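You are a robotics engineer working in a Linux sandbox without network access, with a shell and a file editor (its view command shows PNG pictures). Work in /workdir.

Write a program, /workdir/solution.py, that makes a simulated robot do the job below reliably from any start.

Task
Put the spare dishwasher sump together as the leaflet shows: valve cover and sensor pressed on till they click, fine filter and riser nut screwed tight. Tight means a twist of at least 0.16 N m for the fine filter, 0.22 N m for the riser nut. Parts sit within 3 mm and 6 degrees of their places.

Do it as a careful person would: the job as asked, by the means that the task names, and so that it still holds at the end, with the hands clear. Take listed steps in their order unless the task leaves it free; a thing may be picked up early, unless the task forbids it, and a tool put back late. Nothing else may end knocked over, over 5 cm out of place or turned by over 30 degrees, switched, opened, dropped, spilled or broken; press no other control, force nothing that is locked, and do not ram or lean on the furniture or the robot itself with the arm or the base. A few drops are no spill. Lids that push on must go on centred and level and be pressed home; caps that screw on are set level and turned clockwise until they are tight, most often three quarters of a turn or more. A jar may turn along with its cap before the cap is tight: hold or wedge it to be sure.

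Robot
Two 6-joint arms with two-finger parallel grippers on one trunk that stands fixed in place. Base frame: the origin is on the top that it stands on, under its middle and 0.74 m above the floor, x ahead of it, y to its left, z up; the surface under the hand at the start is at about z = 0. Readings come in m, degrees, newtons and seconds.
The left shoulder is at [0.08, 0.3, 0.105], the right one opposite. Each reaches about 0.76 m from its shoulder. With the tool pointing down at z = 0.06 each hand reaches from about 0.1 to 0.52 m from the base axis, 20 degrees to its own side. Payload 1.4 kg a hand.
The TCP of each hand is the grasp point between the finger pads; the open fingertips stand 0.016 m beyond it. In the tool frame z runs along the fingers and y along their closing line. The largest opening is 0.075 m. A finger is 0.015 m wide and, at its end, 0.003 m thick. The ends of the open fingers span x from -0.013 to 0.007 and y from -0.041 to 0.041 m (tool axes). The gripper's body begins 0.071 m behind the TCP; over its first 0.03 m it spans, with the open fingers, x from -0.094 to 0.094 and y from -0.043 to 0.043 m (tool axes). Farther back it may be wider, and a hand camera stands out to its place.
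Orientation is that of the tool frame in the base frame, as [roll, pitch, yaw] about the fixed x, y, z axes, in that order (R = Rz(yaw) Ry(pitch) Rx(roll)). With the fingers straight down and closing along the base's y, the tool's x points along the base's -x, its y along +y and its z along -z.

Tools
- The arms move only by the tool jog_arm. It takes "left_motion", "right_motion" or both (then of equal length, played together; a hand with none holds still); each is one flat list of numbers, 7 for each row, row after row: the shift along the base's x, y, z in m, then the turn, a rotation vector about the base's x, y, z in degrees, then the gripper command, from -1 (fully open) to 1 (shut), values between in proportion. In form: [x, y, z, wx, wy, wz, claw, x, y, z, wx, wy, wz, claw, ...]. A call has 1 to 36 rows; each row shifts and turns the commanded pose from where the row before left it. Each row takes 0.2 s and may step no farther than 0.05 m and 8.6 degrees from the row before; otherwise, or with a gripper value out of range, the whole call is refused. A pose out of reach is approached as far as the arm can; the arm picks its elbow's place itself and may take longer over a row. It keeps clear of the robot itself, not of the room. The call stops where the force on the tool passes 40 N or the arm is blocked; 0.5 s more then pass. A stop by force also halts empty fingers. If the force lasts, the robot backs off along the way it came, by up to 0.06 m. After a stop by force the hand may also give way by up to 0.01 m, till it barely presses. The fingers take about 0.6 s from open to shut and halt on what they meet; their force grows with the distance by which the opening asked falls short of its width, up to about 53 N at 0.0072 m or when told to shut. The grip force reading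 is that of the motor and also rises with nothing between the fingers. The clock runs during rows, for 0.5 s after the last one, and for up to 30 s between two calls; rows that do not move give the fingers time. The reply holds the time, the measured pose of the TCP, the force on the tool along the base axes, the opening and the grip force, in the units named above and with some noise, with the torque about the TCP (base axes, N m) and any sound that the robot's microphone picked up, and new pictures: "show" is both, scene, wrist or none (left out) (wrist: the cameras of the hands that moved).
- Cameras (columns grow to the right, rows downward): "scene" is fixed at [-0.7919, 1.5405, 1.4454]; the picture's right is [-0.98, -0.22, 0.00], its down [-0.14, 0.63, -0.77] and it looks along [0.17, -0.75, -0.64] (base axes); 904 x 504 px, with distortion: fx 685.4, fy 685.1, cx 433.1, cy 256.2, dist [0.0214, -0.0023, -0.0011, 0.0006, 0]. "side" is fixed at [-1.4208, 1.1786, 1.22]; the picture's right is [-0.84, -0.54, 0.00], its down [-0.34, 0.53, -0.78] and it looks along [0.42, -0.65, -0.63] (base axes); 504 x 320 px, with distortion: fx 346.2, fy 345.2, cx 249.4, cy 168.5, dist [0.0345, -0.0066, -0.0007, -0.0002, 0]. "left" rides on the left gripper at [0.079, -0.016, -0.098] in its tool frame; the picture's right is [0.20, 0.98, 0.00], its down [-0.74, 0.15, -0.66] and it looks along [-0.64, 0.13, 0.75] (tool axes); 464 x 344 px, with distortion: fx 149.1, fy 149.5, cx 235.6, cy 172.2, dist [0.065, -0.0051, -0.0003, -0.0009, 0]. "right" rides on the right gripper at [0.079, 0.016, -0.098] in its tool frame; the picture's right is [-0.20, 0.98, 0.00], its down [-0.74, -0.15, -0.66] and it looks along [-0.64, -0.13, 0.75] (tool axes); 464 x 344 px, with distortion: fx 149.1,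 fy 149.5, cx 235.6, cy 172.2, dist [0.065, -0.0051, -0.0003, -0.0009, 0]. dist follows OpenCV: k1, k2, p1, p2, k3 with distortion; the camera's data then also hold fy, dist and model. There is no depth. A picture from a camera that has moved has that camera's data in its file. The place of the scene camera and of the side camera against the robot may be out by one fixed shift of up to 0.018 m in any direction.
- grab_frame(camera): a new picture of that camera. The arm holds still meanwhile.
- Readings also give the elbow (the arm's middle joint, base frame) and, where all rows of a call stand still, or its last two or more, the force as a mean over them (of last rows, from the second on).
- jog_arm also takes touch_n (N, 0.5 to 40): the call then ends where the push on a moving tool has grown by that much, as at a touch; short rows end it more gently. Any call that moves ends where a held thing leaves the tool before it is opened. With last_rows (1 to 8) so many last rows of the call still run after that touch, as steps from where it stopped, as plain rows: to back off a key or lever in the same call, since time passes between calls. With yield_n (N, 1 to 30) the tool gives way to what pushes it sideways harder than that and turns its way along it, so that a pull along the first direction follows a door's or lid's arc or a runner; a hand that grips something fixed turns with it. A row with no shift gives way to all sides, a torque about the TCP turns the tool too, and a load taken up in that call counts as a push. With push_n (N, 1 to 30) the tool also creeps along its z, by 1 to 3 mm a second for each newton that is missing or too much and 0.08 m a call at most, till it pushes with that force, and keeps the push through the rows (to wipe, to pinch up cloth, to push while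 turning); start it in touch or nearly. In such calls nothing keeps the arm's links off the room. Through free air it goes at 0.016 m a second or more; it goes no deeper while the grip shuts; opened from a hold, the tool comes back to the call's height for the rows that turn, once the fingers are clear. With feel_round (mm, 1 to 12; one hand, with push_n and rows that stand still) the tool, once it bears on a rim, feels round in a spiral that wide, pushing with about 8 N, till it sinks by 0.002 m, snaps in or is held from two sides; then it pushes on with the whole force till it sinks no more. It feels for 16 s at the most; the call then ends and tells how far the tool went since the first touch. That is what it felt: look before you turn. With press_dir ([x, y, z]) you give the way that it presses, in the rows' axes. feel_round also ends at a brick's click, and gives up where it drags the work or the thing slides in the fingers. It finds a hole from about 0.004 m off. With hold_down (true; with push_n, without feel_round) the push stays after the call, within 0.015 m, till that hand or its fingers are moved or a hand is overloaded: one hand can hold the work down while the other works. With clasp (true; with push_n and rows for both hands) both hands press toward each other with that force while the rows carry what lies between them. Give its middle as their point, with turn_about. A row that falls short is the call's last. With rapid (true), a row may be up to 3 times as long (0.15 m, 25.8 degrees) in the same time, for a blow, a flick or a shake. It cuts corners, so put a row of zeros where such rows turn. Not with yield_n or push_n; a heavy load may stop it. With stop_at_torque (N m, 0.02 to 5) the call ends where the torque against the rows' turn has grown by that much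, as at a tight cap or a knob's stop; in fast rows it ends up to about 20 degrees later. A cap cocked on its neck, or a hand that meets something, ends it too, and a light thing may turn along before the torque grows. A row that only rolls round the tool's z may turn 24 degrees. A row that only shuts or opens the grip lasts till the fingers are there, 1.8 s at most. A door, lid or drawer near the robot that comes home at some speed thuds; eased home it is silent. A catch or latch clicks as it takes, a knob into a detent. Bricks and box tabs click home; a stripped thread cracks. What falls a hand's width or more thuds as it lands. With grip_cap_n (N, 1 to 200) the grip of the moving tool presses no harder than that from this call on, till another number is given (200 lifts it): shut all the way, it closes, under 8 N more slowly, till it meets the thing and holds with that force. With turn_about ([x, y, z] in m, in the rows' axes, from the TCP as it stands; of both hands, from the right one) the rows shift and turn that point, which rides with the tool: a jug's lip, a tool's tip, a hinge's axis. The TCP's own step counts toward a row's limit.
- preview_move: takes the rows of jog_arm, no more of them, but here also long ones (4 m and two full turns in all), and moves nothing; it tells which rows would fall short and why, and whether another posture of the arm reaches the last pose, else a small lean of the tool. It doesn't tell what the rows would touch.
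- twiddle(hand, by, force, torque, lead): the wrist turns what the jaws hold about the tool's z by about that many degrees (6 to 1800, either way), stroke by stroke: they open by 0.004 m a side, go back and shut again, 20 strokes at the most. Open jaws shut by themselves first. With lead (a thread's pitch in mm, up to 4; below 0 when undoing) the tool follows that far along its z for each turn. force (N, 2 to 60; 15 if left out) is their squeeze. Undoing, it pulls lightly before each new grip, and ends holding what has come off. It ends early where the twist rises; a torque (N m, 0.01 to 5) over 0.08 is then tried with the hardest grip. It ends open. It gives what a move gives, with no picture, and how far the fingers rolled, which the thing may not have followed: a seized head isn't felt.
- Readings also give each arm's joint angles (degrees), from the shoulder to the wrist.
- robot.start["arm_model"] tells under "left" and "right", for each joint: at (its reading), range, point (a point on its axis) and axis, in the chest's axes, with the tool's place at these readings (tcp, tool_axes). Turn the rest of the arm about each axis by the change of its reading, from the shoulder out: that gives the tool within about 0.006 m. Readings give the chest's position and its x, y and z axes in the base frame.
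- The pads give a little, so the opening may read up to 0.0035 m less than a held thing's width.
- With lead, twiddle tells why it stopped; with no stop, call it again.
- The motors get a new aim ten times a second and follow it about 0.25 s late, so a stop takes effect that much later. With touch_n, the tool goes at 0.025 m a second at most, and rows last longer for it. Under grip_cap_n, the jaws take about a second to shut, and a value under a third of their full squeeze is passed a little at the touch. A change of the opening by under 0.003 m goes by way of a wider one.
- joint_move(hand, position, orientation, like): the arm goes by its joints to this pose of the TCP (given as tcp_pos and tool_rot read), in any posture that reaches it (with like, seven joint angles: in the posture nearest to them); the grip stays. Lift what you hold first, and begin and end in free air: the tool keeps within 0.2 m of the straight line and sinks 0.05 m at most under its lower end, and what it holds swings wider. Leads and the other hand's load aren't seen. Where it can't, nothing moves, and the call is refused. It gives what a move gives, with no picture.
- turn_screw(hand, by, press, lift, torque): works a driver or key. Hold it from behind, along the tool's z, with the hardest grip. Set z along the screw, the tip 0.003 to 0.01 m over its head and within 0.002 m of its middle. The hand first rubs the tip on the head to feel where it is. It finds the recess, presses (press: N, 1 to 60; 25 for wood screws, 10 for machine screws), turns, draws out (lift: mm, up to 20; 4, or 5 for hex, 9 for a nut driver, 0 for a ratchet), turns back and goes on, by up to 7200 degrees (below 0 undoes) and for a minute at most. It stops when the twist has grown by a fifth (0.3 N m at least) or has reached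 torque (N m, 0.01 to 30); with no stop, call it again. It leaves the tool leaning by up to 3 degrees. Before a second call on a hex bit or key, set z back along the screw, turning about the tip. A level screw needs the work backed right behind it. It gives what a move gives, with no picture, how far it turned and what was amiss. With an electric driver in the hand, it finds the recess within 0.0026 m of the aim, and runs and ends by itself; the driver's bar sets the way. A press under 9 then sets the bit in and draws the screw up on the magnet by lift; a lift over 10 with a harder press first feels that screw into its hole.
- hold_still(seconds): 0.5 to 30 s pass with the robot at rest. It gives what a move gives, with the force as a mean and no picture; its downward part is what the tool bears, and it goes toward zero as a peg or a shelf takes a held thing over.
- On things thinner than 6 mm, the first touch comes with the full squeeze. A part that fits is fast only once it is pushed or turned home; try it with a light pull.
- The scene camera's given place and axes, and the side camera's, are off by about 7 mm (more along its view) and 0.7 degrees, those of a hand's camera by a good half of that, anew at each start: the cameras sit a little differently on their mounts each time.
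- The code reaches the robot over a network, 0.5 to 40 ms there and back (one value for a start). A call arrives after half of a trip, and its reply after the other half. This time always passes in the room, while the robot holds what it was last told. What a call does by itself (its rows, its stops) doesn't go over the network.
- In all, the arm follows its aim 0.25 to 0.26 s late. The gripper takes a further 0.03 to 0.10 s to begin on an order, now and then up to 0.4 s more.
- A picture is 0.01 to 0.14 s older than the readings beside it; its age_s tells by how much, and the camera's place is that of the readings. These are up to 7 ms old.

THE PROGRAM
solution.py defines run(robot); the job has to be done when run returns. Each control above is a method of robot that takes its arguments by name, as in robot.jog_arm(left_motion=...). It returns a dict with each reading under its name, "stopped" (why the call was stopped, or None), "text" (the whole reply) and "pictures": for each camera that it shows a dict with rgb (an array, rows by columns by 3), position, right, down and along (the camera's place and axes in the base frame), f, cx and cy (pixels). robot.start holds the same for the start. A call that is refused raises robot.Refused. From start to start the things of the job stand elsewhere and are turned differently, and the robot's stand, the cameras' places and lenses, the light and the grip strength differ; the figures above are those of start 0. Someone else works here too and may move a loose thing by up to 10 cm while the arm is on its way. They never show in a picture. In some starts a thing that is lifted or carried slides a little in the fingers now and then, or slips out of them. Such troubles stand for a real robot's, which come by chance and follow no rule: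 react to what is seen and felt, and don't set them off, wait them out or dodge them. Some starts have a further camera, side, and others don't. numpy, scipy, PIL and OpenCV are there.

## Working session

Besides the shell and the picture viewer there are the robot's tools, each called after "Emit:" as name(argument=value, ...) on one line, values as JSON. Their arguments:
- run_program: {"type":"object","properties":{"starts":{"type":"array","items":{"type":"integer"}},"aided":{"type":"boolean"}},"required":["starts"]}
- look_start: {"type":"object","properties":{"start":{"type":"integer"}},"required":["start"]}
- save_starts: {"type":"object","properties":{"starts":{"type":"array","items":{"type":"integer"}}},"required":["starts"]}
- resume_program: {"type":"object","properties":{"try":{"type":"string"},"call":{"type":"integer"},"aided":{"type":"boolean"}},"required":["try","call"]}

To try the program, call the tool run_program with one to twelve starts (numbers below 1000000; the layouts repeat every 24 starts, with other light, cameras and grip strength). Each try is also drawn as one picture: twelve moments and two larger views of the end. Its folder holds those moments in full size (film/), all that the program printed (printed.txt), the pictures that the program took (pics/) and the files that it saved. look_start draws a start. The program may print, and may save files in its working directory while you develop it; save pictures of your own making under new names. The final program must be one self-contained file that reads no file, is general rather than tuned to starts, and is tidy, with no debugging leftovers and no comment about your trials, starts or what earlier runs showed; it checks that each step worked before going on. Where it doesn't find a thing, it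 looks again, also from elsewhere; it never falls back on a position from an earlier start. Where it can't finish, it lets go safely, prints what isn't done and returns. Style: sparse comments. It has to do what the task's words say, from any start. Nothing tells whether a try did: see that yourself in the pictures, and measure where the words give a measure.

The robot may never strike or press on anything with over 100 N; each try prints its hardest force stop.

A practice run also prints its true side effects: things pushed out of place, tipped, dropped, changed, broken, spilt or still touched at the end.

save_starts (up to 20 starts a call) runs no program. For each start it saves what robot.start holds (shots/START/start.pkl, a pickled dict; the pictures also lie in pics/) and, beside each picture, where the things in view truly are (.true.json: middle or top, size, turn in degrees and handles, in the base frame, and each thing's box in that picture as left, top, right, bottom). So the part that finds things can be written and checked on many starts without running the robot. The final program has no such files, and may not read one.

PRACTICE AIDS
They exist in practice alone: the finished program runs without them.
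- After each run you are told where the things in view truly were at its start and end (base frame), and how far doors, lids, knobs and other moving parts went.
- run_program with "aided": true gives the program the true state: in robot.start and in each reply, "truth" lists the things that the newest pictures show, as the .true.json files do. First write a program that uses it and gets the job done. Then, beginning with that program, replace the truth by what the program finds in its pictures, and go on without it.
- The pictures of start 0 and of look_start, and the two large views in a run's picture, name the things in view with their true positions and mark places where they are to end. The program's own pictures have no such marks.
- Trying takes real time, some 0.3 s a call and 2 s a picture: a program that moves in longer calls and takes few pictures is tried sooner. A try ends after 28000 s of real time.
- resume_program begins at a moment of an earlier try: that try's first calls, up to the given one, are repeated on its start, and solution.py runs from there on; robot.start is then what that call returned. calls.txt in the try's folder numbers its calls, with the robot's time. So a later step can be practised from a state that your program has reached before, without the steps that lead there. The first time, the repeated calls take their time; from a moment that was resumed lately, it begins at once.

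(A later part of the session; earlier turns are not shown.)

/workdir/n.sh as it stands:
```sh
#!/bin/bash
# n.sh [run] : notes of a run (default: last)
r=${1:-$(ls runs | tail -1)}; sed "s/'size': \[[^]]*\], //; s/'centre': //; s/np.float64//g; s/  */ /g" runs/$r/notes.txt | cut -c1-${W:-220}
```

Emit:
run_program(starts=[200,201,202,203,204,205,206,207], aided=true)

```text
start 200: the program ran to its end; ended at 655 s after 381 calls; force stops 0; side effects: none; picture: runs/040_start200/film.png
truly, at the start (base frame, m): spare sump unit middle [0.315, 0.158, 0.041], turned -88.0 degrees; riser seal middle [0.215, 0.39, 0.016], turned -88.0 degrees; sieve plate middle [0.323, 0.393, 0.026], turned -88.0 degrees; coarse strainer middle [0.435, -0.115, 0.025], turned -113.0 degrees; valve cover middle [0.142, 0.066, 0.008], turned 24.0 degrees; water sensor middle [0.339, -0.224, 0.01], turned -151.0 degrees; fine filter middle [0.327, -0.125, 0.038], turned 133.0 degrees; riser nut middle [0.15, -0.127, 0.009], turned -64.0 degrees; red tea towel middle [0.35, -0.323, 0.021], its own corners [[0.225, -0.327, 0.001], [0.316, -0.373, 0.001], [0.49, -0.273, 0.001], [0.38, -0.37, 0.023]], 19% lying open; blue parts tray middle [0.293, 0.392, 0.008], turned -88.0 degrees; beige parts tray middle [0.299, -0.085, 0.007], turned -91.0 degrees; sump leaflet middle [0.586, 0.156, 0.133], turned -90.0 degrees; green glass cloth middle [0.303, 0.647, 0.022], its own corners [[0.358, 0.699, 0.007], [0.318, 0.6, 0.001], [0.367, 0.617, 0.032], [0.238, 0.773, 0.001]], 25% lying open; drain pump motor middle [0.361, 0.156, -0.271], turned -90.0 degrees; spares tray middle [0.361, 0.316, -0.306], turned -90.0 degrees; beige narrow tray middle [0.311, -0.184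, -0.305], turned -90.0 degrees
truly, at the end (base frame, m): spare sump unit middle [0.315, 0.158, 0.041], turned -88.0 degrees; sieve plate middle [0.297, 0.157, 0.072], turned -88.0 degrees; coarse strainer middle [0.296, 0.2, 0.077], turned -88.0 degrees; fine filter middle [0.296, 0.199, 0.048], turned -99.0 degrees; riser nut middle [0.319, 0.11, 0.073], turned -31.0 degrees; blue parts tray middle [0.293, 0.392, 0.008], turned -88.0 degrees; red tea towel middle [0.35, -0.323, 0.021], its own corners [[0.225, -0.327, 0.001], [0.316, -0.373, 0.001], [0.49, -0.273, 0.001], [0.38, -0.37, 0.023]], 19% lying open; green glass cloth middle [0.303, 0.647, 0.022], its own corners [[0.358, 0.699, 0.007], [0.318, 0.6, 0.001], [0.367, 0.617, 0.032], [0.238, 0.773, 0.001]], 25% lying open; beige parts tray middle [0.299, -0.085, 0.007], turned -91.0 degrees; sump leaflet middle [0.586, 0.156, 0.133], turned -90.0 degrees
The sump is assembled.

start 201: the program ran to its end; ended at 808 s after 453 calls; force stops 0; side effects: none; picture: runs/040_start201/film.png
truly, at the start (base frame, m): spare sump unit middle [0.352, 0.191, 0.041], turned -90.0 degrees; riser seal middle [0.259, 0.426, 0.016], turned -90.0 degrees; sieve plate middle [0.305, 0.5, 0.026], turned -40.0 degrees; coarse strainer middle [0.344, -0.097, 0.029], turned 139.0 degrees; valve cover middle [0.382, -0.024, 0.012], turned 175.0 degrees; water sensor middle [0.182, -0.042, 0.01], turned 100.0 degrees; fine filter middle [0.338, -0.228, 0.034], turned -94.0 degrees; riser nut middle [0.165, -0.126, 0.009], turned 30.0 degrees; red tea towel middle [0.387, -0.291, 0.023], its own corners [[0.265, -0.292, 0.001], [0.341, -0.338, 0.001], [0.504, -0.224, 0.001], [0.426, -0.343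, 0.012]], 18% lying open; blue parts tray middle [0.337, 0.426, 0.008], turned -90.0 degrees; beige parts tray middle [0.337, -0.044, 0.007], turned -90.0 degrees; sump leaflet middle [0.621, 0.191, 0.133], turned -90.0 degrees; green glass cloth middle [0.339, 0.682, 0.022], its own corners [[0.393, 0.734, 0.007], [0.354, 0.636, 0.001], [0.402, 0.653, 0.032], [0.273, 0.808, 0.001]], 25% lying open
truly, at the end (base frame, m): spare sump unit middle [0.352, 0.191, 0.041], turned -90.0 degrees; sieve plate middle [0.334, 0.191, 0.072], turned -90.0 degrees; coarse strainer middle [0.334, 0.233, 0.077], turned -91.0 degrees; fine filter middle [0.334, 0.233, 0.048], turned 144.0 degrees; riser nut middle [0.354, 0.143, 0.073], turned -134.0 degrees; blue parts tray middle [0.337, 0.426, 0.008], turned -90.0 degrees; red tea towel middle [0.387, -0.291, 0.023], its own corners [[0.265, -0.292, 0.001], [0.341, -0.338, 0.001], [0.504, -0.224, 0.001], [0.426, -0.343, 0.012]], 18% lying open; green glass cloth middle [0.339, 0.682, 0.022], its own corners [[0.393, 0.734, 0.007], [0.354, 0.636, 0.001], [0.402, 0.653, 0.032], [0.273, 0.808, 0.001]], 25% lying open; beige parts tray middle [0.337, -0.044, 0.007], turned -90.0 degrees
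sieve plate: it has slipped out of the fingers
The sump is assembled.

start 202: the program ran to its end; ended at 1552 s after 847 calls; force stops 0; side effects: none; picture: runs/040_start202/film.png
truly, at the start (base frame, m): spare sump unit middle [0.307, 0.01, 0.041], turned -91.0 degrees; riser seal middle [0.22, 0.247, 0.016], turned -91.0 degrees; sieve plate middle [0.328, 0.244, 0.026], turned -91.0 degrees; coarse strainer middle [0.348, -0.324, 0.029], turned -19.0 degrees; valve cover middle [0.323, -0.396, 0.008], turned 175.0 degrees; water sensor middle [0.145, -0.066, 0.01], turned 86.0 degrees; fine filter middle [0.374, -0.198, 0.038], turned -97.0 degrees; riser nut middle [0.224, -0.193, 0.013], turned 132.0 degrees; blue parts tray middle [0.298, 0.245, 0.008], turned -91.0 degrees; beige parts tray middle [0.306, -0.243, 0.007], turned -97.0 degrees; red tea towel middle [0.35, -0.465, 0.021], its own corners [[0.224, -0.469, 0.001], [0.315, -0.515, 0.001], [0.489, -0.411, 0.003], [0.381, -0.513, 0.018]], 19% lying open; green glass cloth middle [0.303, 0.505, 0.022], its own corners [[0.358, 0.557, 0.007], [0.318, 0.459, 0.001], [0.367, 0.476, 0.032], [0.238, 0.631, 0.001]], 25% lying open; sump leaflet middle [0.586, 0.014, 0.133], turned -90.0 degrees; grey narrow tray middle [0.311, 0.354, -0.305], turned -90.0 degrees; beige narrow tray middle [0.311, -0.326, -0.305], turned -90.0 degrees
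truly, at the end (base frame, m): spare sump unit middle [0.307, 0.01, 0.041], turned -92.0 degrees; sieve plate middle [0.289, 0.011, 0.072], turned -91.0 degrees; coarse strainer middle [0.291, 0.052, 0.077], turned -92.0 degrees; fine filter middle [0.29, 0.052, 0.048], turned -74.0 degrees; riser nut middle [0.308, -0.038, 0.073], turned 73.0 degrees; green glass cloth middle [0.303, 0.505, 0.022], its own corners [[0.358, 0.557, 0.007], [0.318, 0.459, 0.001], [0.367, 0.476, 0.032], [0.238, 0.631, 0.001]], 25% lying open; red tea towel middle [0.343, -0.48, 0.018], its own corners [[0.221, -0.476, 0.001], [0.304, -0.533, 0.001], [0.488, -0.411, 0.001], [0.393, -0.524, 0.015]], 19% lying open; blue parts tray middle [0.298, 0.245, 0.008], turned -91.0 degrees; beige parts tray middle [0.306, -0.242, 0.007], turned -97.0 degrees
valve cover: the fingers missed it
valve cover: the fingers missed it
valve cover: the fingers missed it
valve cover: it does not go in
The sump is assembled.

start 203: the program ran to its end; ended at 786 s after 461 calls; force stops 0; side effects: none; picture: runs/040_start203/film.png
truly, at the start (base frame, m): spare sump unit middle [0.352, 0.191, 0.041], turned -90.0 degrees; riser seal middle [0.259, 0.426, 0.016], turned -90.0 degrees; sieve plate middle [0.327, 0.513, 0.025], turned -110.0 degrees; coarse strainer middle [0.124, -0.097, 0.025], turned 142.0 degrees; valve cover middle [0.339, -0.179, 0.008], turned -78.0 degrees; water sensor middle [0.381, 0.0, 0.014], turned -165.0 degrees; fine filter middle [0.13, 0.118, 0.034], turned -135.0 degrees; riser nut middle [0.463, -0.198, 0.009], turned 119.0 degrees; red tea towel middle [0.386, -0.288, 0.021], its own corners [[0.26, -0.292, 0.001], [0.351, -0.338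, 0.001], [0.525, -0.237, 0.001], [0.416, -0.334, 0.023]], 19% lying open; blue parts tray middle [0.337, 0.426, 0.008], turned -90.0 degrees; beige parts tray middle [0.337, -0.044, 0.007], turned -78.0 degrees; sump leaflet middle [0.626, 0.193, 0.133], turned -91.0 degrees; green glass cloth middle [0.339, 0.682, 0.022], its own corners [[0.393, 0.734, 0.007], [0.354, 0.636, 0.001], [0.402, 0.653, 0.032], [0.273, 0.808, 0.001]], 25% lying open; drain pump motor middle [0.396, 0.191, -0.271], turned -90.0 degrees; spares tray middle [0.396, 0.351, -0.306], turned -90.0 degrees; beige narrow tray middle [0.346, -0.149, -0.305], turned -90.0 degrees
truly, at the end (base frame, m): spare sump unit middle [0.351, 0.191, 0.041], turned -90.0 degrees; sieve plate middle [0.334, 0.191, 0.072], turned -90.0 degrees; coarse strainer middle [0.334, 0.232, 0.077], turned -90.0 degrees; fine filter middle [0.334, 0.233, 0.048], turned 173.0 degrees; riser nut middle [0.354, 0.143, 0.073], turned 121.0 degrees; blue parts tray middle [0.337, 0.426, 0.008], turned -90.0 degrees; red tea towel middle [0.386, -0.288, 0.021], its own corners [[0.26, -0.292, 0.001], [0.351, -0.338, 0.001], [0.525, -0.237, 0.001], [0.416, -0.334, 0.023]], 19% lying open; green glass cloth middle [0.339, 0.682, 0.022], its own corners [[0.393, 0.734, 0.007], [0.354, 0.636, 0.001], [0.402, 0.653, 0.032], [0.273, 0.808, 0.001]], 25% lying open; beige parts tray middle [0.337, -0.044, 0.007], turned -78.0 degrees
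sieve plate: the left arm does not reach
The sump is assembled.

start 204: the program ran to its end; ended at 710 s after 435 calls; force stops 0; side effects: none; picture: runs/040_start204/film.png
truly, at the start (base frame, m): spare sump unit middle [0.352, 0.191, 0.041], turned -90.0 degrees; riser seal middle [0.255, 0.433, 0.016], turned -90.0 degrees; sieve plate middle [0.363, 0.522, 0.025], turned -53.0 degrees; coarse strainer middle [0.47, -0.116, 0.025], turned 103.0 degrees; valve cover middle [0.102, -0.108, 0.008], turned -38.0 degrees; fine filter middle [0.409, -0.045, 0.038], turned -36.0 degrees; riser nut middle [0.207, -0.067, 0.009], turned 146.0 degrees; red tea towel middle [0.386, -0.288, 0.021], its own corners [[0.26, -0.292, 0.001], [0.351, -0.338, 0.001], [0.525, -0.237, 0.001], [0.416, -0.334, 0.023]], 19% lying open; blue parts tray middle [0.333, 0.432, 0.008], turned -90.0 degrees; beige parts tray middle [0.337, -0.044, 0.007], turned -90.0 degrees; sump leaflet middle [0.621, 0.191, 0.133], turned -90.0 degrees; linen box middle [0.346, 0.191, -0.137], turned 0.0 degrees; green glass cloth middle [0.338, 0.686, 0.022], its own corners [[0.394, 0.733, 0.002], [0.353, 0.636, 0.001], [0.401, 0.651, 0.034], [0.276, 0.819, 0.001]], 26% lying open; drain pump motor middle [0.396, 0.191, -0.271], turned -90.0 degrees; new impeller middle [0.396, 0.351, -0.3], turned -90.0 degrees; spares tray middle [0.396, 0.351, -0.306], turned -90.0 degrees
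truly, at the end (base frame, m): spare sump unit middle [0.352, 0.191, 0.041], turned -90.0 degrees; sieve plate middle [0.333, 0.19, 0.072], turned -90.0 degrees; coarse strainer middle [0.333, 0.234, 0.077], turned -90.0 degrees; fine filter middle [0.334, 0.233, 0.048], turned 114.0 degrees; riser nut middle [0.354, 0.143, 0.073], turned 19.0 degrees; blue parts tray middle [0.333, 0.432, 0.008], turned -90.0 degrees; red tea towel middle [0.386, -0.288, 0.021], its own corners [[0.26, -0.292, 0.001], [0.351, -0.338, 0.001], [0.525, -0.237, 0.001], [0.416, -0.334, 0.023]], 19% lying open; green glass cloth middle [0.337, 0.685, 0.021], its own corners [[0.394, 0.734, 0.003], [0.353, 0.636, 0.001], [0.393, 0.655, 0.042], [0.276, 0.82, 0.001]], 27% lying open; beige parts tray middle [0.337, -0.044, 0.007], turned -90.0 degrees; linen box middle [0.346, 0.191, -0.137], turned 0.0 degrees
The sump is assembled.

start 205: the program ran to its end; ended at 832 s after 451 calls; force stops 0; side effects: none; picture: runs/040_start205/film.png
truly, at the start (base frame, m): spare sump unit middle [0.315, 0.167, 0.041], turned -87.0 degrees; riser seal middle [0.21, 0.397, 0.016], turned -87.0 degrees; sieve plate middle [0.318, 0.402, 0.026], turned -87.0 degrees; coarse strainer middle [0.344, -0.231, 0.025], turned 144.0 degrees; valve cover middle [0.067, 0.168, 0.008], turned -67.0 degrees; fine filter middle [0.363, -0.027, 0.038], turned -90.0 degrees; riser nut middle [0.434, -0.08, 0.009], turned -116.0 degrees; red tea towel middle [0.351, -0.324, 0.021], its own corners [[0.224, -0.328, 0.001], [0.316, -0.373, 0.001], [0.481, -0.265, 0.001], [0.381, -0.372, 0.021]], 19% lying open; blue parts tray middle [0.288, 0.4, 0.008], turned -87.0 degrees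; beige parts tray middle [0.301, -0.079, 0.007], turned -90.0 degrees; sump leaflet middle [0.586, 0.156, 0.133], turned -90.0 degrees; green glass cloth middle [0.303, 0.647, 0.022], its own corners [[0.358, 0.699, 0.007], [0.318, 0.6, 0.001], [0.367, 0.617, 0.032], [0.238, 0.773, 0.001]], 25% lying open; beige narrow tray middle [0.311, -0.184, -0.305], turned -90.0 degrees; spray disc middle [0.241, -0.184, -0.302], turned -90.0 degrees
truly, at the end (base frame, m): spare sump unit middle [0.315, 0.167, 0.041], turned -87.0 degrees; sieve plate middle [0.297, 0.166, 0.072], turned -87.0 degrees; coarse strainer middle [0.295, 0.209, 0.077], turned 92.0 degrees; valve cover middle [0.269, 0.153, 0.051], turned 7.0 degrees; fine filter middle [0.295, 0.208, 0.048], turned -69.0 degrees; riser nut middle [0.319, 0.119, 0.073], turned 142.0 degrees; blue parts tray middle [0.288, 0.401, 0.008], turned -87.0 degrees; red tea towel middle [0.351, -0.324, 0.021], its own corners [[0.224, -0.328, 0.001], [0.316, -0.373, 0.001], [0.481, -0.265, 0.001], [0.381, -0.372, 0.021]], 19% lying open; green glass cloth middle [0.303, 0.647, 0.022], its own corners [[0.358, 0.699, 0.007], [0.318, 0.6, 0.001], [0.367, 0.617, 0.032], [0.238, 0.773, 0.001]], 25% lying open; beige parts tray middle [0.301, -0.079, 0.007], turned -90.0 degrees; sump leaflet middle [0.586, 0.156, 0.133], turned -90.0 degrees
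riser nut: no hand can take it from where it lies
The sump is assembled.

start 206: the program ran to its end; ended at 856 s after 496 calls; force stops 0; side effects: none; picture: runs/040_start206/film.png
truly, at the start (base frame, m): spare sump unit middle [0.323, 0.159, 0.041], turned -95.0 degrees; valve ball middle [0.421, -0.111, 0.008], turned 7.0 degrees; riser seal middle [0.2, 0.375, 0.016], turned -78.0 degrees; sieve plate middle [0.363, 0.466, 0.025], turned -151.0 degrees; coarse strainer middle [0.109, 0.006, 0.025], turned -92.0 degrees; valve cover middle [0.436, -0.206, 0.008], turned 169.0 degrees; water sensor middle [0.442, -0.032, 0.008], turned 88.0 degrees; fine filter middle [0.165, -0.106, 0.034], turned -57.0 degrees; riser nut middle [0.305, -0.251, 0.009], turned -63.0 degrees; red tea towel middle [0.35, -0.323, 0.021], its own corners [[0.224, -0.327, 0.001], [0.316, -0.373, 0.001], [0.482, -0.266, 0.001], [0.378, -0.37, 0.025]], 19% lying open; blue parts tray middle [0.277, 0.392, 0.008], turned -78.0 degrees; beige parts tray middle [0.301, -0.079, 0.007], turned -90.0 degrees; sump leaflet middle [0.604, 0.172, 0.133], turned -93.0 degrees; green glass cloth middle [0.303, 0.647, 0.022], its own corners [[0.358, 0.699, 0.007], [0.318, 0.6, 0.001], [0.367, 0.617, 0.032], [0.238, 0.773, 0.001]], 25% lying open; beige narrow tray middle [0.311, -0.184, -0.305], turned -90.0 degrees
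truly, at the end (base frame, m): spare sump unit middle [0.323, 0.159, 0.041], turned -95.0 degrees; riser seal middle [0.321, 0.111, 0.057], turned -169.0 degrees; sieve plate middle [0.305, 0.16, 0.072], turned -95.0 degrees; coarse strainer middle [0.309, 0.203, 0.077], turned 85.0 degrees; valve cover middle [0.276, 0.151, 0.051], turned 172.0 degrees; fine filter middle [0.309, 0.202, 0.048], turned 160.0 degrees; riser nut middle [0.321, 0.111, 0.073], turned -172.0 degrees; blue parts tray middle [0.277, 0.392, 0.008], turned -78.0 degrees; red tea towel middle [0.35, -0.323, 0.021], its own corners [[0.224, -0.327, 0.001], [0.316, -0.373, 0.001], [0.482, -0.266, 0.001], [0.378, -0.37, 0.025]], 19% lying open; green glass cloth middle [0.303, 0.647, 0.022], its own corners [[0.358, 0.699, 0.007], [0.318, 0.6, 0.001], [0.367, 0.617, 0.032], [0.238, 0.773, 0.001]], 25% lying open; beige parts tray middle [0.301, -0.079, 0.007], turned -90.0 degrees
The sump is assembled.

start 207: the program ran to its end; ended at 777 s after 455 calls; force stops 0; side effects: none; picture: runs/040_start207/film.png
truly, at the start (base frame, m): spare sump unit middle [0.316, 0.156, 0.041], turned -90.0 degrees; riser seal middle [0.215, 0.39, 0.016], turned -88.0 degrees; sieve plate middle [0.391, 0.433, 0.025], turned -147.0 degrees; coarse strainer middle [0.375, -0.117, 0.029], turned -159.0 degrees; valve cover middle [0.44, -0.203, 0.008], turned 177.0 degrees; water sensor middle [0.052, -0.161, 0.01], turned 174.0 degrees; fine filter middle [0.329, -0.259, 0.034], turned 119.0 degrees; red tea towel middle [0.347, -0.332, 0.026], its own corners [[0.231, -0.325, 0.001], [0.315, -0.374, 0.001], [0.475, -0.269, 0.001], [0.42, -0.369, 0.002]], 17% lying open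; blue parts tray middle [0.293, 0.392, 0.008], turned -88.0 degrees; beige parts tray middle [0.301, -0.079, 0.007], turned -90.0 degrees; sump leaflet middle [0.586, 0.156, 0.133], turned -90.0 degrees; green glass cloth middle [0.303, 0.647, 0.022], its own corners [[0.358, 0.699, 0.007], [0.318, 0.6, 0.001], [0.367, 0.617, 0.032], [0.238, 0.773, 0.001]], 25% lying open; spares tray middle [0.361, 0.316, -0.306], turned -90.0 degrees; beige narrow tray middle [0.311, -0.184, -0.305], turned -90.0 degrees
truly, at the end (base frame, m): spare sump unit middle [0.316, 0.156, 0.041], turned -90.0 degrees; sieve plate middle [0.299, 0.155, 0.072], turned -90.0 degrees; coarse strainer middle [0.299, 0.198, 0.077], turned -90.0 degrees; fine filter middle [0.298, 0.198, 0.048], turned -75.0 degrees; riser nut middle [0.318, 0.108, 0.073], turned 20.0 degrees; blue parts tray middle [0.293, 0.392, 0.008], turned -88.0 degrees; red tea towel middle [0.346, -0.323, 0.02], its own corners [[0.223, -0.327, 0.001], [0.315, -0.374, 0.001], [0.478, -0.271, 0.001], [0.426, -0.359, 0.011]], 19% lying open; green glass cloth middle [0.303, 0.647, 0.022], its own corners [[0.358, 0.699, 0.007], [0.318, 0.6, 0.001], [0.367, 0.617, 0.032], [0.238, 0.773, 0.001]], 25% lying open; beige parts tray middle [0.301, -0.079, 0.007], turned -90.0 degrees; sump leaflet middle [0.586, 0.156, 0.133], turned -90.0 degrees
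The sump is assembled.
```

```bash
cd /workdir && ls && wc -l src/*
```

```text
__pycache__
build.py
cands2_0.pkl
cands2_1.pkl
cands3_0.pkl
cands3_1.pkl
cands_0.pkl
cands_1.pkl
dev.py
e1.py
e2.py
ed.py
elbow.pkl
exp1.py
exp10.py
exp11.py
exp12.py
exp13.py
exp14.py
exp2.py
exp3.py
exp4.py
exp5.py
exp6.py
exp7.py
exp8.py
exp9.py
exp_common.py
exp_drop.py
exp_ins.py
exp_run.py
exp_survey.py
explore_base.py
fake.py
final.py
finds.pkl
fitarm.py
fitarm2.py
geo0.py
geo1.py
geo2.py
geo3.py
geo4.py
grip.pkl
grip0.py
grip1.py
inhand.pkl
joints.npy
kin0.py
lib.py
mk.sh
mont.py
n.sh
o0.txt
o1.txt
off.py
outline_check.py
pics
pos.pkl
route_033_start101_93.pkl
route_033_start122_188.pkl
route_033_start122_79.pkl
run_sfm.py
runs
sfm.py
shots
sm.sh
solution.py
solution_dev_ctx13.py
src
src_ctx10
src_ctx13
src_ctx14
start0
t1.py
t10.py
t11.py
t12.py
t13.py
t14.py
t15.py
t16.py
t17.py
t18.py
t19.py
t2.py
t20.py
t21.py
t22.py
t23.py
t24.py
t25.py
t26.py
t27.py
t28.py
t29.py
t3.py
t30.py
t31.py
t32.py
t33.py
t34.py
t35.py
t36.py
t37.py
t38.py
t39.py
t4.py
t40.py
t41.py
t42.py
t43.py
t44.py
t45.py
t45b.py
t46.py
t47.py
t48.py
t49.py
t5.py
t50.py
t51.py
t52.py
t53.py
t54.py
t6.py
t60.py
t61.py
t62.py
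t63.py
t64.py
t65.py
t66.py
t67.py
t68.py
t69.py
t7.py
t70.py
t71.py
t72.py
t73.py
t74.py
t75.py
t8.py
t80.py
t81.py
t82.py
t83.py
t84.py
t85.py
t86.py
t87.py
t88.py
t89.py
t9.py
t90.py
t91.py
t92.py
t93.py
t94.py
t95.py
t96.py
t97.py
t98.py
t99.py
tab0.py
v
view_crop.py
  118 src/00_base.py
  125 src/10_linkage.py
  178 src/15_shapes.py
   96 src/17_parts.py
  107 src/20_view.py
   89 src/30_calibrate.py
   91 src/35_fit.py
   92 src/36_find.py
  242 src/40_robot.py
  210 src/50_scene.py
  244 src/60_handling.py
  243 src/70_job.py
 1835 total
```

```bash
cd /workdir && W=170 ./n.sh 040_start202 | head -120
```

```text
48 spot fine filter 0 [ 371. -195. 4.] 0.83 0.96 0.9999
48 spot coarse strainer 0 [ 347. -324. 4.] 0.85 0.96 0.9999
48 spot riser nut 0 [ 221. -192. 4.] 0.79 0.78 0.9968
48 spot riser seal 0 [215. 249. 4.] 0.93 0.98 0.9998
48 spot valve cover 0 [ 317. -390. 0.] 0.87 0.95 0.9996
48 spot water sensor 0 [140. -63. 0.] 0.74 0.97 1
48 spot valve ball 0 [ 128. -123. 0.] 0.94 0.94 1
48 KEEP
50 hover riser seal 0.95 [ 0.3 0.1 -0.1 0.1 -0.1 -0. ]
54 down [-1.1 0.3 -1.1 -3. 4.7 0.1]
56 grip 0.0072 33.8 [-0.3 -0. 0.1 2.7 2. 3.6]
58 inhand 0.98 [ -1.8 0.8 -2. 74.1 75.3 -10.8] 0.0072 (array([ 6. , -3.9, -0.4]), 11)
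60 inhand 0.87 [ 1. -0.3 -0.9 29.8 21.2 4.8] 0.0072 (array([ 6. , -3.5, -1.3]), 18)
60 sump 0.94 [-1.5 0.1 0.1 2.1 0.2 -3.7]
66 in [-0.8 -0. 4.5 -5.9 -4.7 0.8] [-0.5 1.1 2.5]
67 draw [-1. 0.1 3.9 -0.8 -0.1 0.5] [-1. -0.4 6. ]
71 sump 0.93 [-1.4 0.1 0.1 0.5 0.2 -2.7]
71 place riser seal 0.92 [ -0.5 0.6 24.3 47.3 -404.7 -2.4] {[0.306, -0.038, 0.08], 'tilt': 26} 0.92
71 KEEP
76 press [ 3. 0.5 21.5 7.9 -19. 7.7] [-1. -1.3 -0.2] 
78 sump 0.95 [0.1 0.2 0.1 0.1 0.7 0.2]
78 place riser seal 0.85 [ -0.5 0.5 21.6 -15.9 -232.5 -1.6] {[0.307, -0.038, 0.079], 'tilt': 18} 0.92
81 press [ 1.4 -0.3 1.3 8.6 -6.6 -3.2] [ 0.6 -0.1 0.8] 
83 sump 0.93 [-0.3 0.5 0.3 1.1 0.4 1.2]
83 place riser seal 0.77 [-0.1 -0.3 2. 6.3 -0.9 -0. ] {[0.308, -0.038, 0.057], 'tilt': 0} 0.79
83 KEEP
85 hover valve ball 1 [ 1.1 -0.7 0.1 0. 0. -0. ]
91 down [ 0.2 -0.6 -1. -1.8 -1.3 -1. ]
92 grip 0.0144 30 [ 0.2 0.6 0.1 0. -2.4 -2.4]
94 inhand 1 [-0.6 0.3 -0.4 -0.3 -1.9 -0.2] 0.0144 (array([ 3.2, -1. , 0.7]), 6)
96 inhand 0.92 [ 0.1 0. -0.2 -0.1 -1.1 -0. ] 0.0144 (array([ 2.5, -2.4, 0.3]), 7)
96 sump 0.94 [ 0.8 -0.8 0.1 -0.6 -1. -2.1]
99 in [-0.5 -1. -0.5 1.2 0.8 0.4] [-0.3 0.2 0.2]
102 sump 0.94 [ 0.9 -0.9 0.5 -1.9 -1.2 -3.8]
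102 place valve ball 0.94 [ 0.1 0.3 0.6 -0.9 0.3 0. ] {[0.261, 0.0, 0.048], 'tilt': 28} 0.63
102 KEEP
102 KEEP
104 hover water sensor 0.78 [-0.1 0. -0. -0. -0. -0. ]
110 down [ 0.4 1.9 -1.4 7.8 -3.9 -3.3]
112 grip 0.0147 37.2 [-0.1 -0.2 0.9 -4.6 2.6 -1.7]
114 inhand 0.91 [-0.1 0.3 0.3 20.5 21.5 -0.2] 0.0147 (array([ 4.2, -2.3, 0.7]), 1)
116 inhand 0.75 [ 0. 0.1 0.1 -5.4 15.9 0.2] 0.0147 (array([ 2.8, -2.2, 0.3]), 2)
116 sump 0.94 [ 0.8 -0.9 0.2 0.4 -0.1 -4.5]
118 peck [-0.1 -0.4 4.7 0.1 -2.7 -1.1] [-0.3 0.3 0.5]
121 sump 0.92 [-0.3 0. 0.1 0.9 0.8 -1.4]
121 place water sensor 0.68 [ 0.1 -0.3 1.2 -10.5 43.6 0.4] {[0.258, -0.047, 0.052], 'tilt': 0} 0.97
121 KEEP
126 press [ 1.1 0.3 -2.2 4. -6.9 0.2] [0.3 1.3 8.4] snap
128 sump 0.87 [-0.2 -0.5 0.3 -1.1 1.3 -0.5]
128 place water sensor 0.68 [-0. 0.5 -0.4 -8.1 0.5 0. ] {[0.258, -0.047, 0.051], 'tilt': 0} 0.97
128 KEEP
128 extract 17.92 0.04055 75 [ 4.7 17.4 0. ]
130 hover valve cover 0 [0. 0. 0. 0. 0. 0.]
136 spot valve cover 0 [ 317. -387. 0.] 0.94 0.91 -0.9984
136 find valve cover (array([ 319.7, -392.8, 8. ]), (179.998274257126))
136 KEEP
136 extract 17.57 0.04055 75 [ 4.7 17.4 0. ]
138 hover valve cover 0 [0. 0. 0. 0. 0. 0.]
141 down [ -5.7 -18.2 1.1 -2.7 1.3 -1.4]
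146 TROUBLE valve cover the fingers missed it
146 KEEP
151 find_sump 0.85 [ 0.7 -0.3 -0.4 2.4 1.9 -1.6]
157 spot valve cover 0 [ 311. -408. 0.] 0 0 1
157 spot valve cover 0.01 [ 308. -405. 10.] 0 0 1
157 spot valve cover 0.006 [ 308. -402. 6.] 0 0 0.9063
157 spot valve cover 0.025 [ 305. -399. 25.] 0.11 0.18 1
186 spot valve cover 0 [ 308. -408. 0.] 0.7 0.48 -0.006975
186 find valve cover (array([ 312.1, -409.6, 14.9]), (90.39961503316381))
186 KEEP
186 extract 20.49 0.03589 87.6 [ 1.3 30. 0. ]
189 hover valve cover 0 [0. 0. 0. 0. 0. 0.]
224 spot valve cover 0 [ 311. -408. 0.] 0.72 0.65 0.02519
224 find valve cover (array([ 309.5, -407.4, 15.1]), (88.55667799349187))
224 KEEP
224 extract 10.28 0.03306 107.4 [-9. 28.6 0. ]
227 hover valve cover 0 [0. 0. 0. 0. 0. 0.]
230 down [ 8.4 -28.6 0.8 2. -0.6 -2.6]
234 TROUBLE valve cover the fingers missed it
234 KEEP
239 find_sump 0.72 [-0.3 0.1 1.1 -6.9 -6.5 0.2]
275 spot valve cover 0 [ 308. -417. 0.] 0.84 0.93 -0.9998
275 find valve cover (array([ 315.3, -423.2, 8. ]), (179.99990837532894))
275 KEEP
275 extract 35.71 0.04055 60 [15. 26. 0.]
278 hover valve cover 0 [0. 0. 0. 0. 0. 0.]
314 spot valve cover 0 [ 308. -417. 0.] 0.89 0.95 -0.9989
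314 find valve cover (array([ 315.1, -422.5, 8. ]), (179.99898539607523))
314 KEEP
314 extract 35.51 0.04055 59.99 [15. 26. 0.]
317 hover valve cover 0 [0. 0. 0. 0. 0. 0.]
319 down [-16.1 -25.8 -0.5 5.5 3.9 -5.6]
322 TROUBLE valve cover the fingers missed it
322 KEEP
327 find_sump 0.86 [ 0.6 -0.1 -0.5 4. 4.4 -1.5]
333 spot valve cover 0 [ 278. -438. 0.] 0 0 1
333 spot valve cover 0.01 [ 281. -438. 10.] 0 0 1
333 spot valve cover 0.006 [ 278. -438. 6.] 0 0 0.9063
333 spot valve cover 0.025 [ 281. -438. 25.] 0.12 0.2 0.9998
362 spot valve cover 0 [ 278. -441. 0.] 0.67 0.81 -0.9993
362 find valve cover (array([ 283.4, -445.1, 8. ]), (179.9995418822136))
362 KEEP
362 extract 35.09 0.0408 90.01 [-0. 30. 0.]
365 hover valve cover 0 [0. 0. 0. 0. 0. 0.]
371 spot valve cover 0 [ 278. -438. 0.] 0 0 1
371 spot valve cover 0.01 [ 278. -438. 10.] 0 0 1
371 spot valve cover 0.006 [ 278. -438. 6.] 0 0 0.9063
371 spot valve cover 0.025 [ 278. -441. 25.] 0.12 0.2 0.9997
400 spot valve cover 0 [ 278. -441. 0.] 0.81 0.86 0.05229
400 find valve cover (array([ 278.1, -437.8, 15.3]), (87.00270828359625))
400 KEEP
400 extract 20.43 0.03403 99.54 [-5. 29.6 0. ]
403 hover valve cover 0 [0. 0. 0. 0. 0. 0.]
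409 spot valve cover 0 [ 278. -438. 0.] 0 0 1
409 spot valve cover 0.01 [ 278. -438. 10.] 0 0 1
409 spot valve cover 0.006 [ 278. -438. 6.] 0 0 0.9063
409 spot valve cover 0.025 [ 278. -438. 25.] 0.04 0.22 1
438 spot valve cover 0 [ 278. -441. 0.] 0.83 0.85 -0.9996
438 find valve cover (array([ 283.8, -445.8, 8. ]), (179.9998196434747))
438 KEEP
438 extract 35.81 0.0408 90 [ 0. 30. 0.]
```

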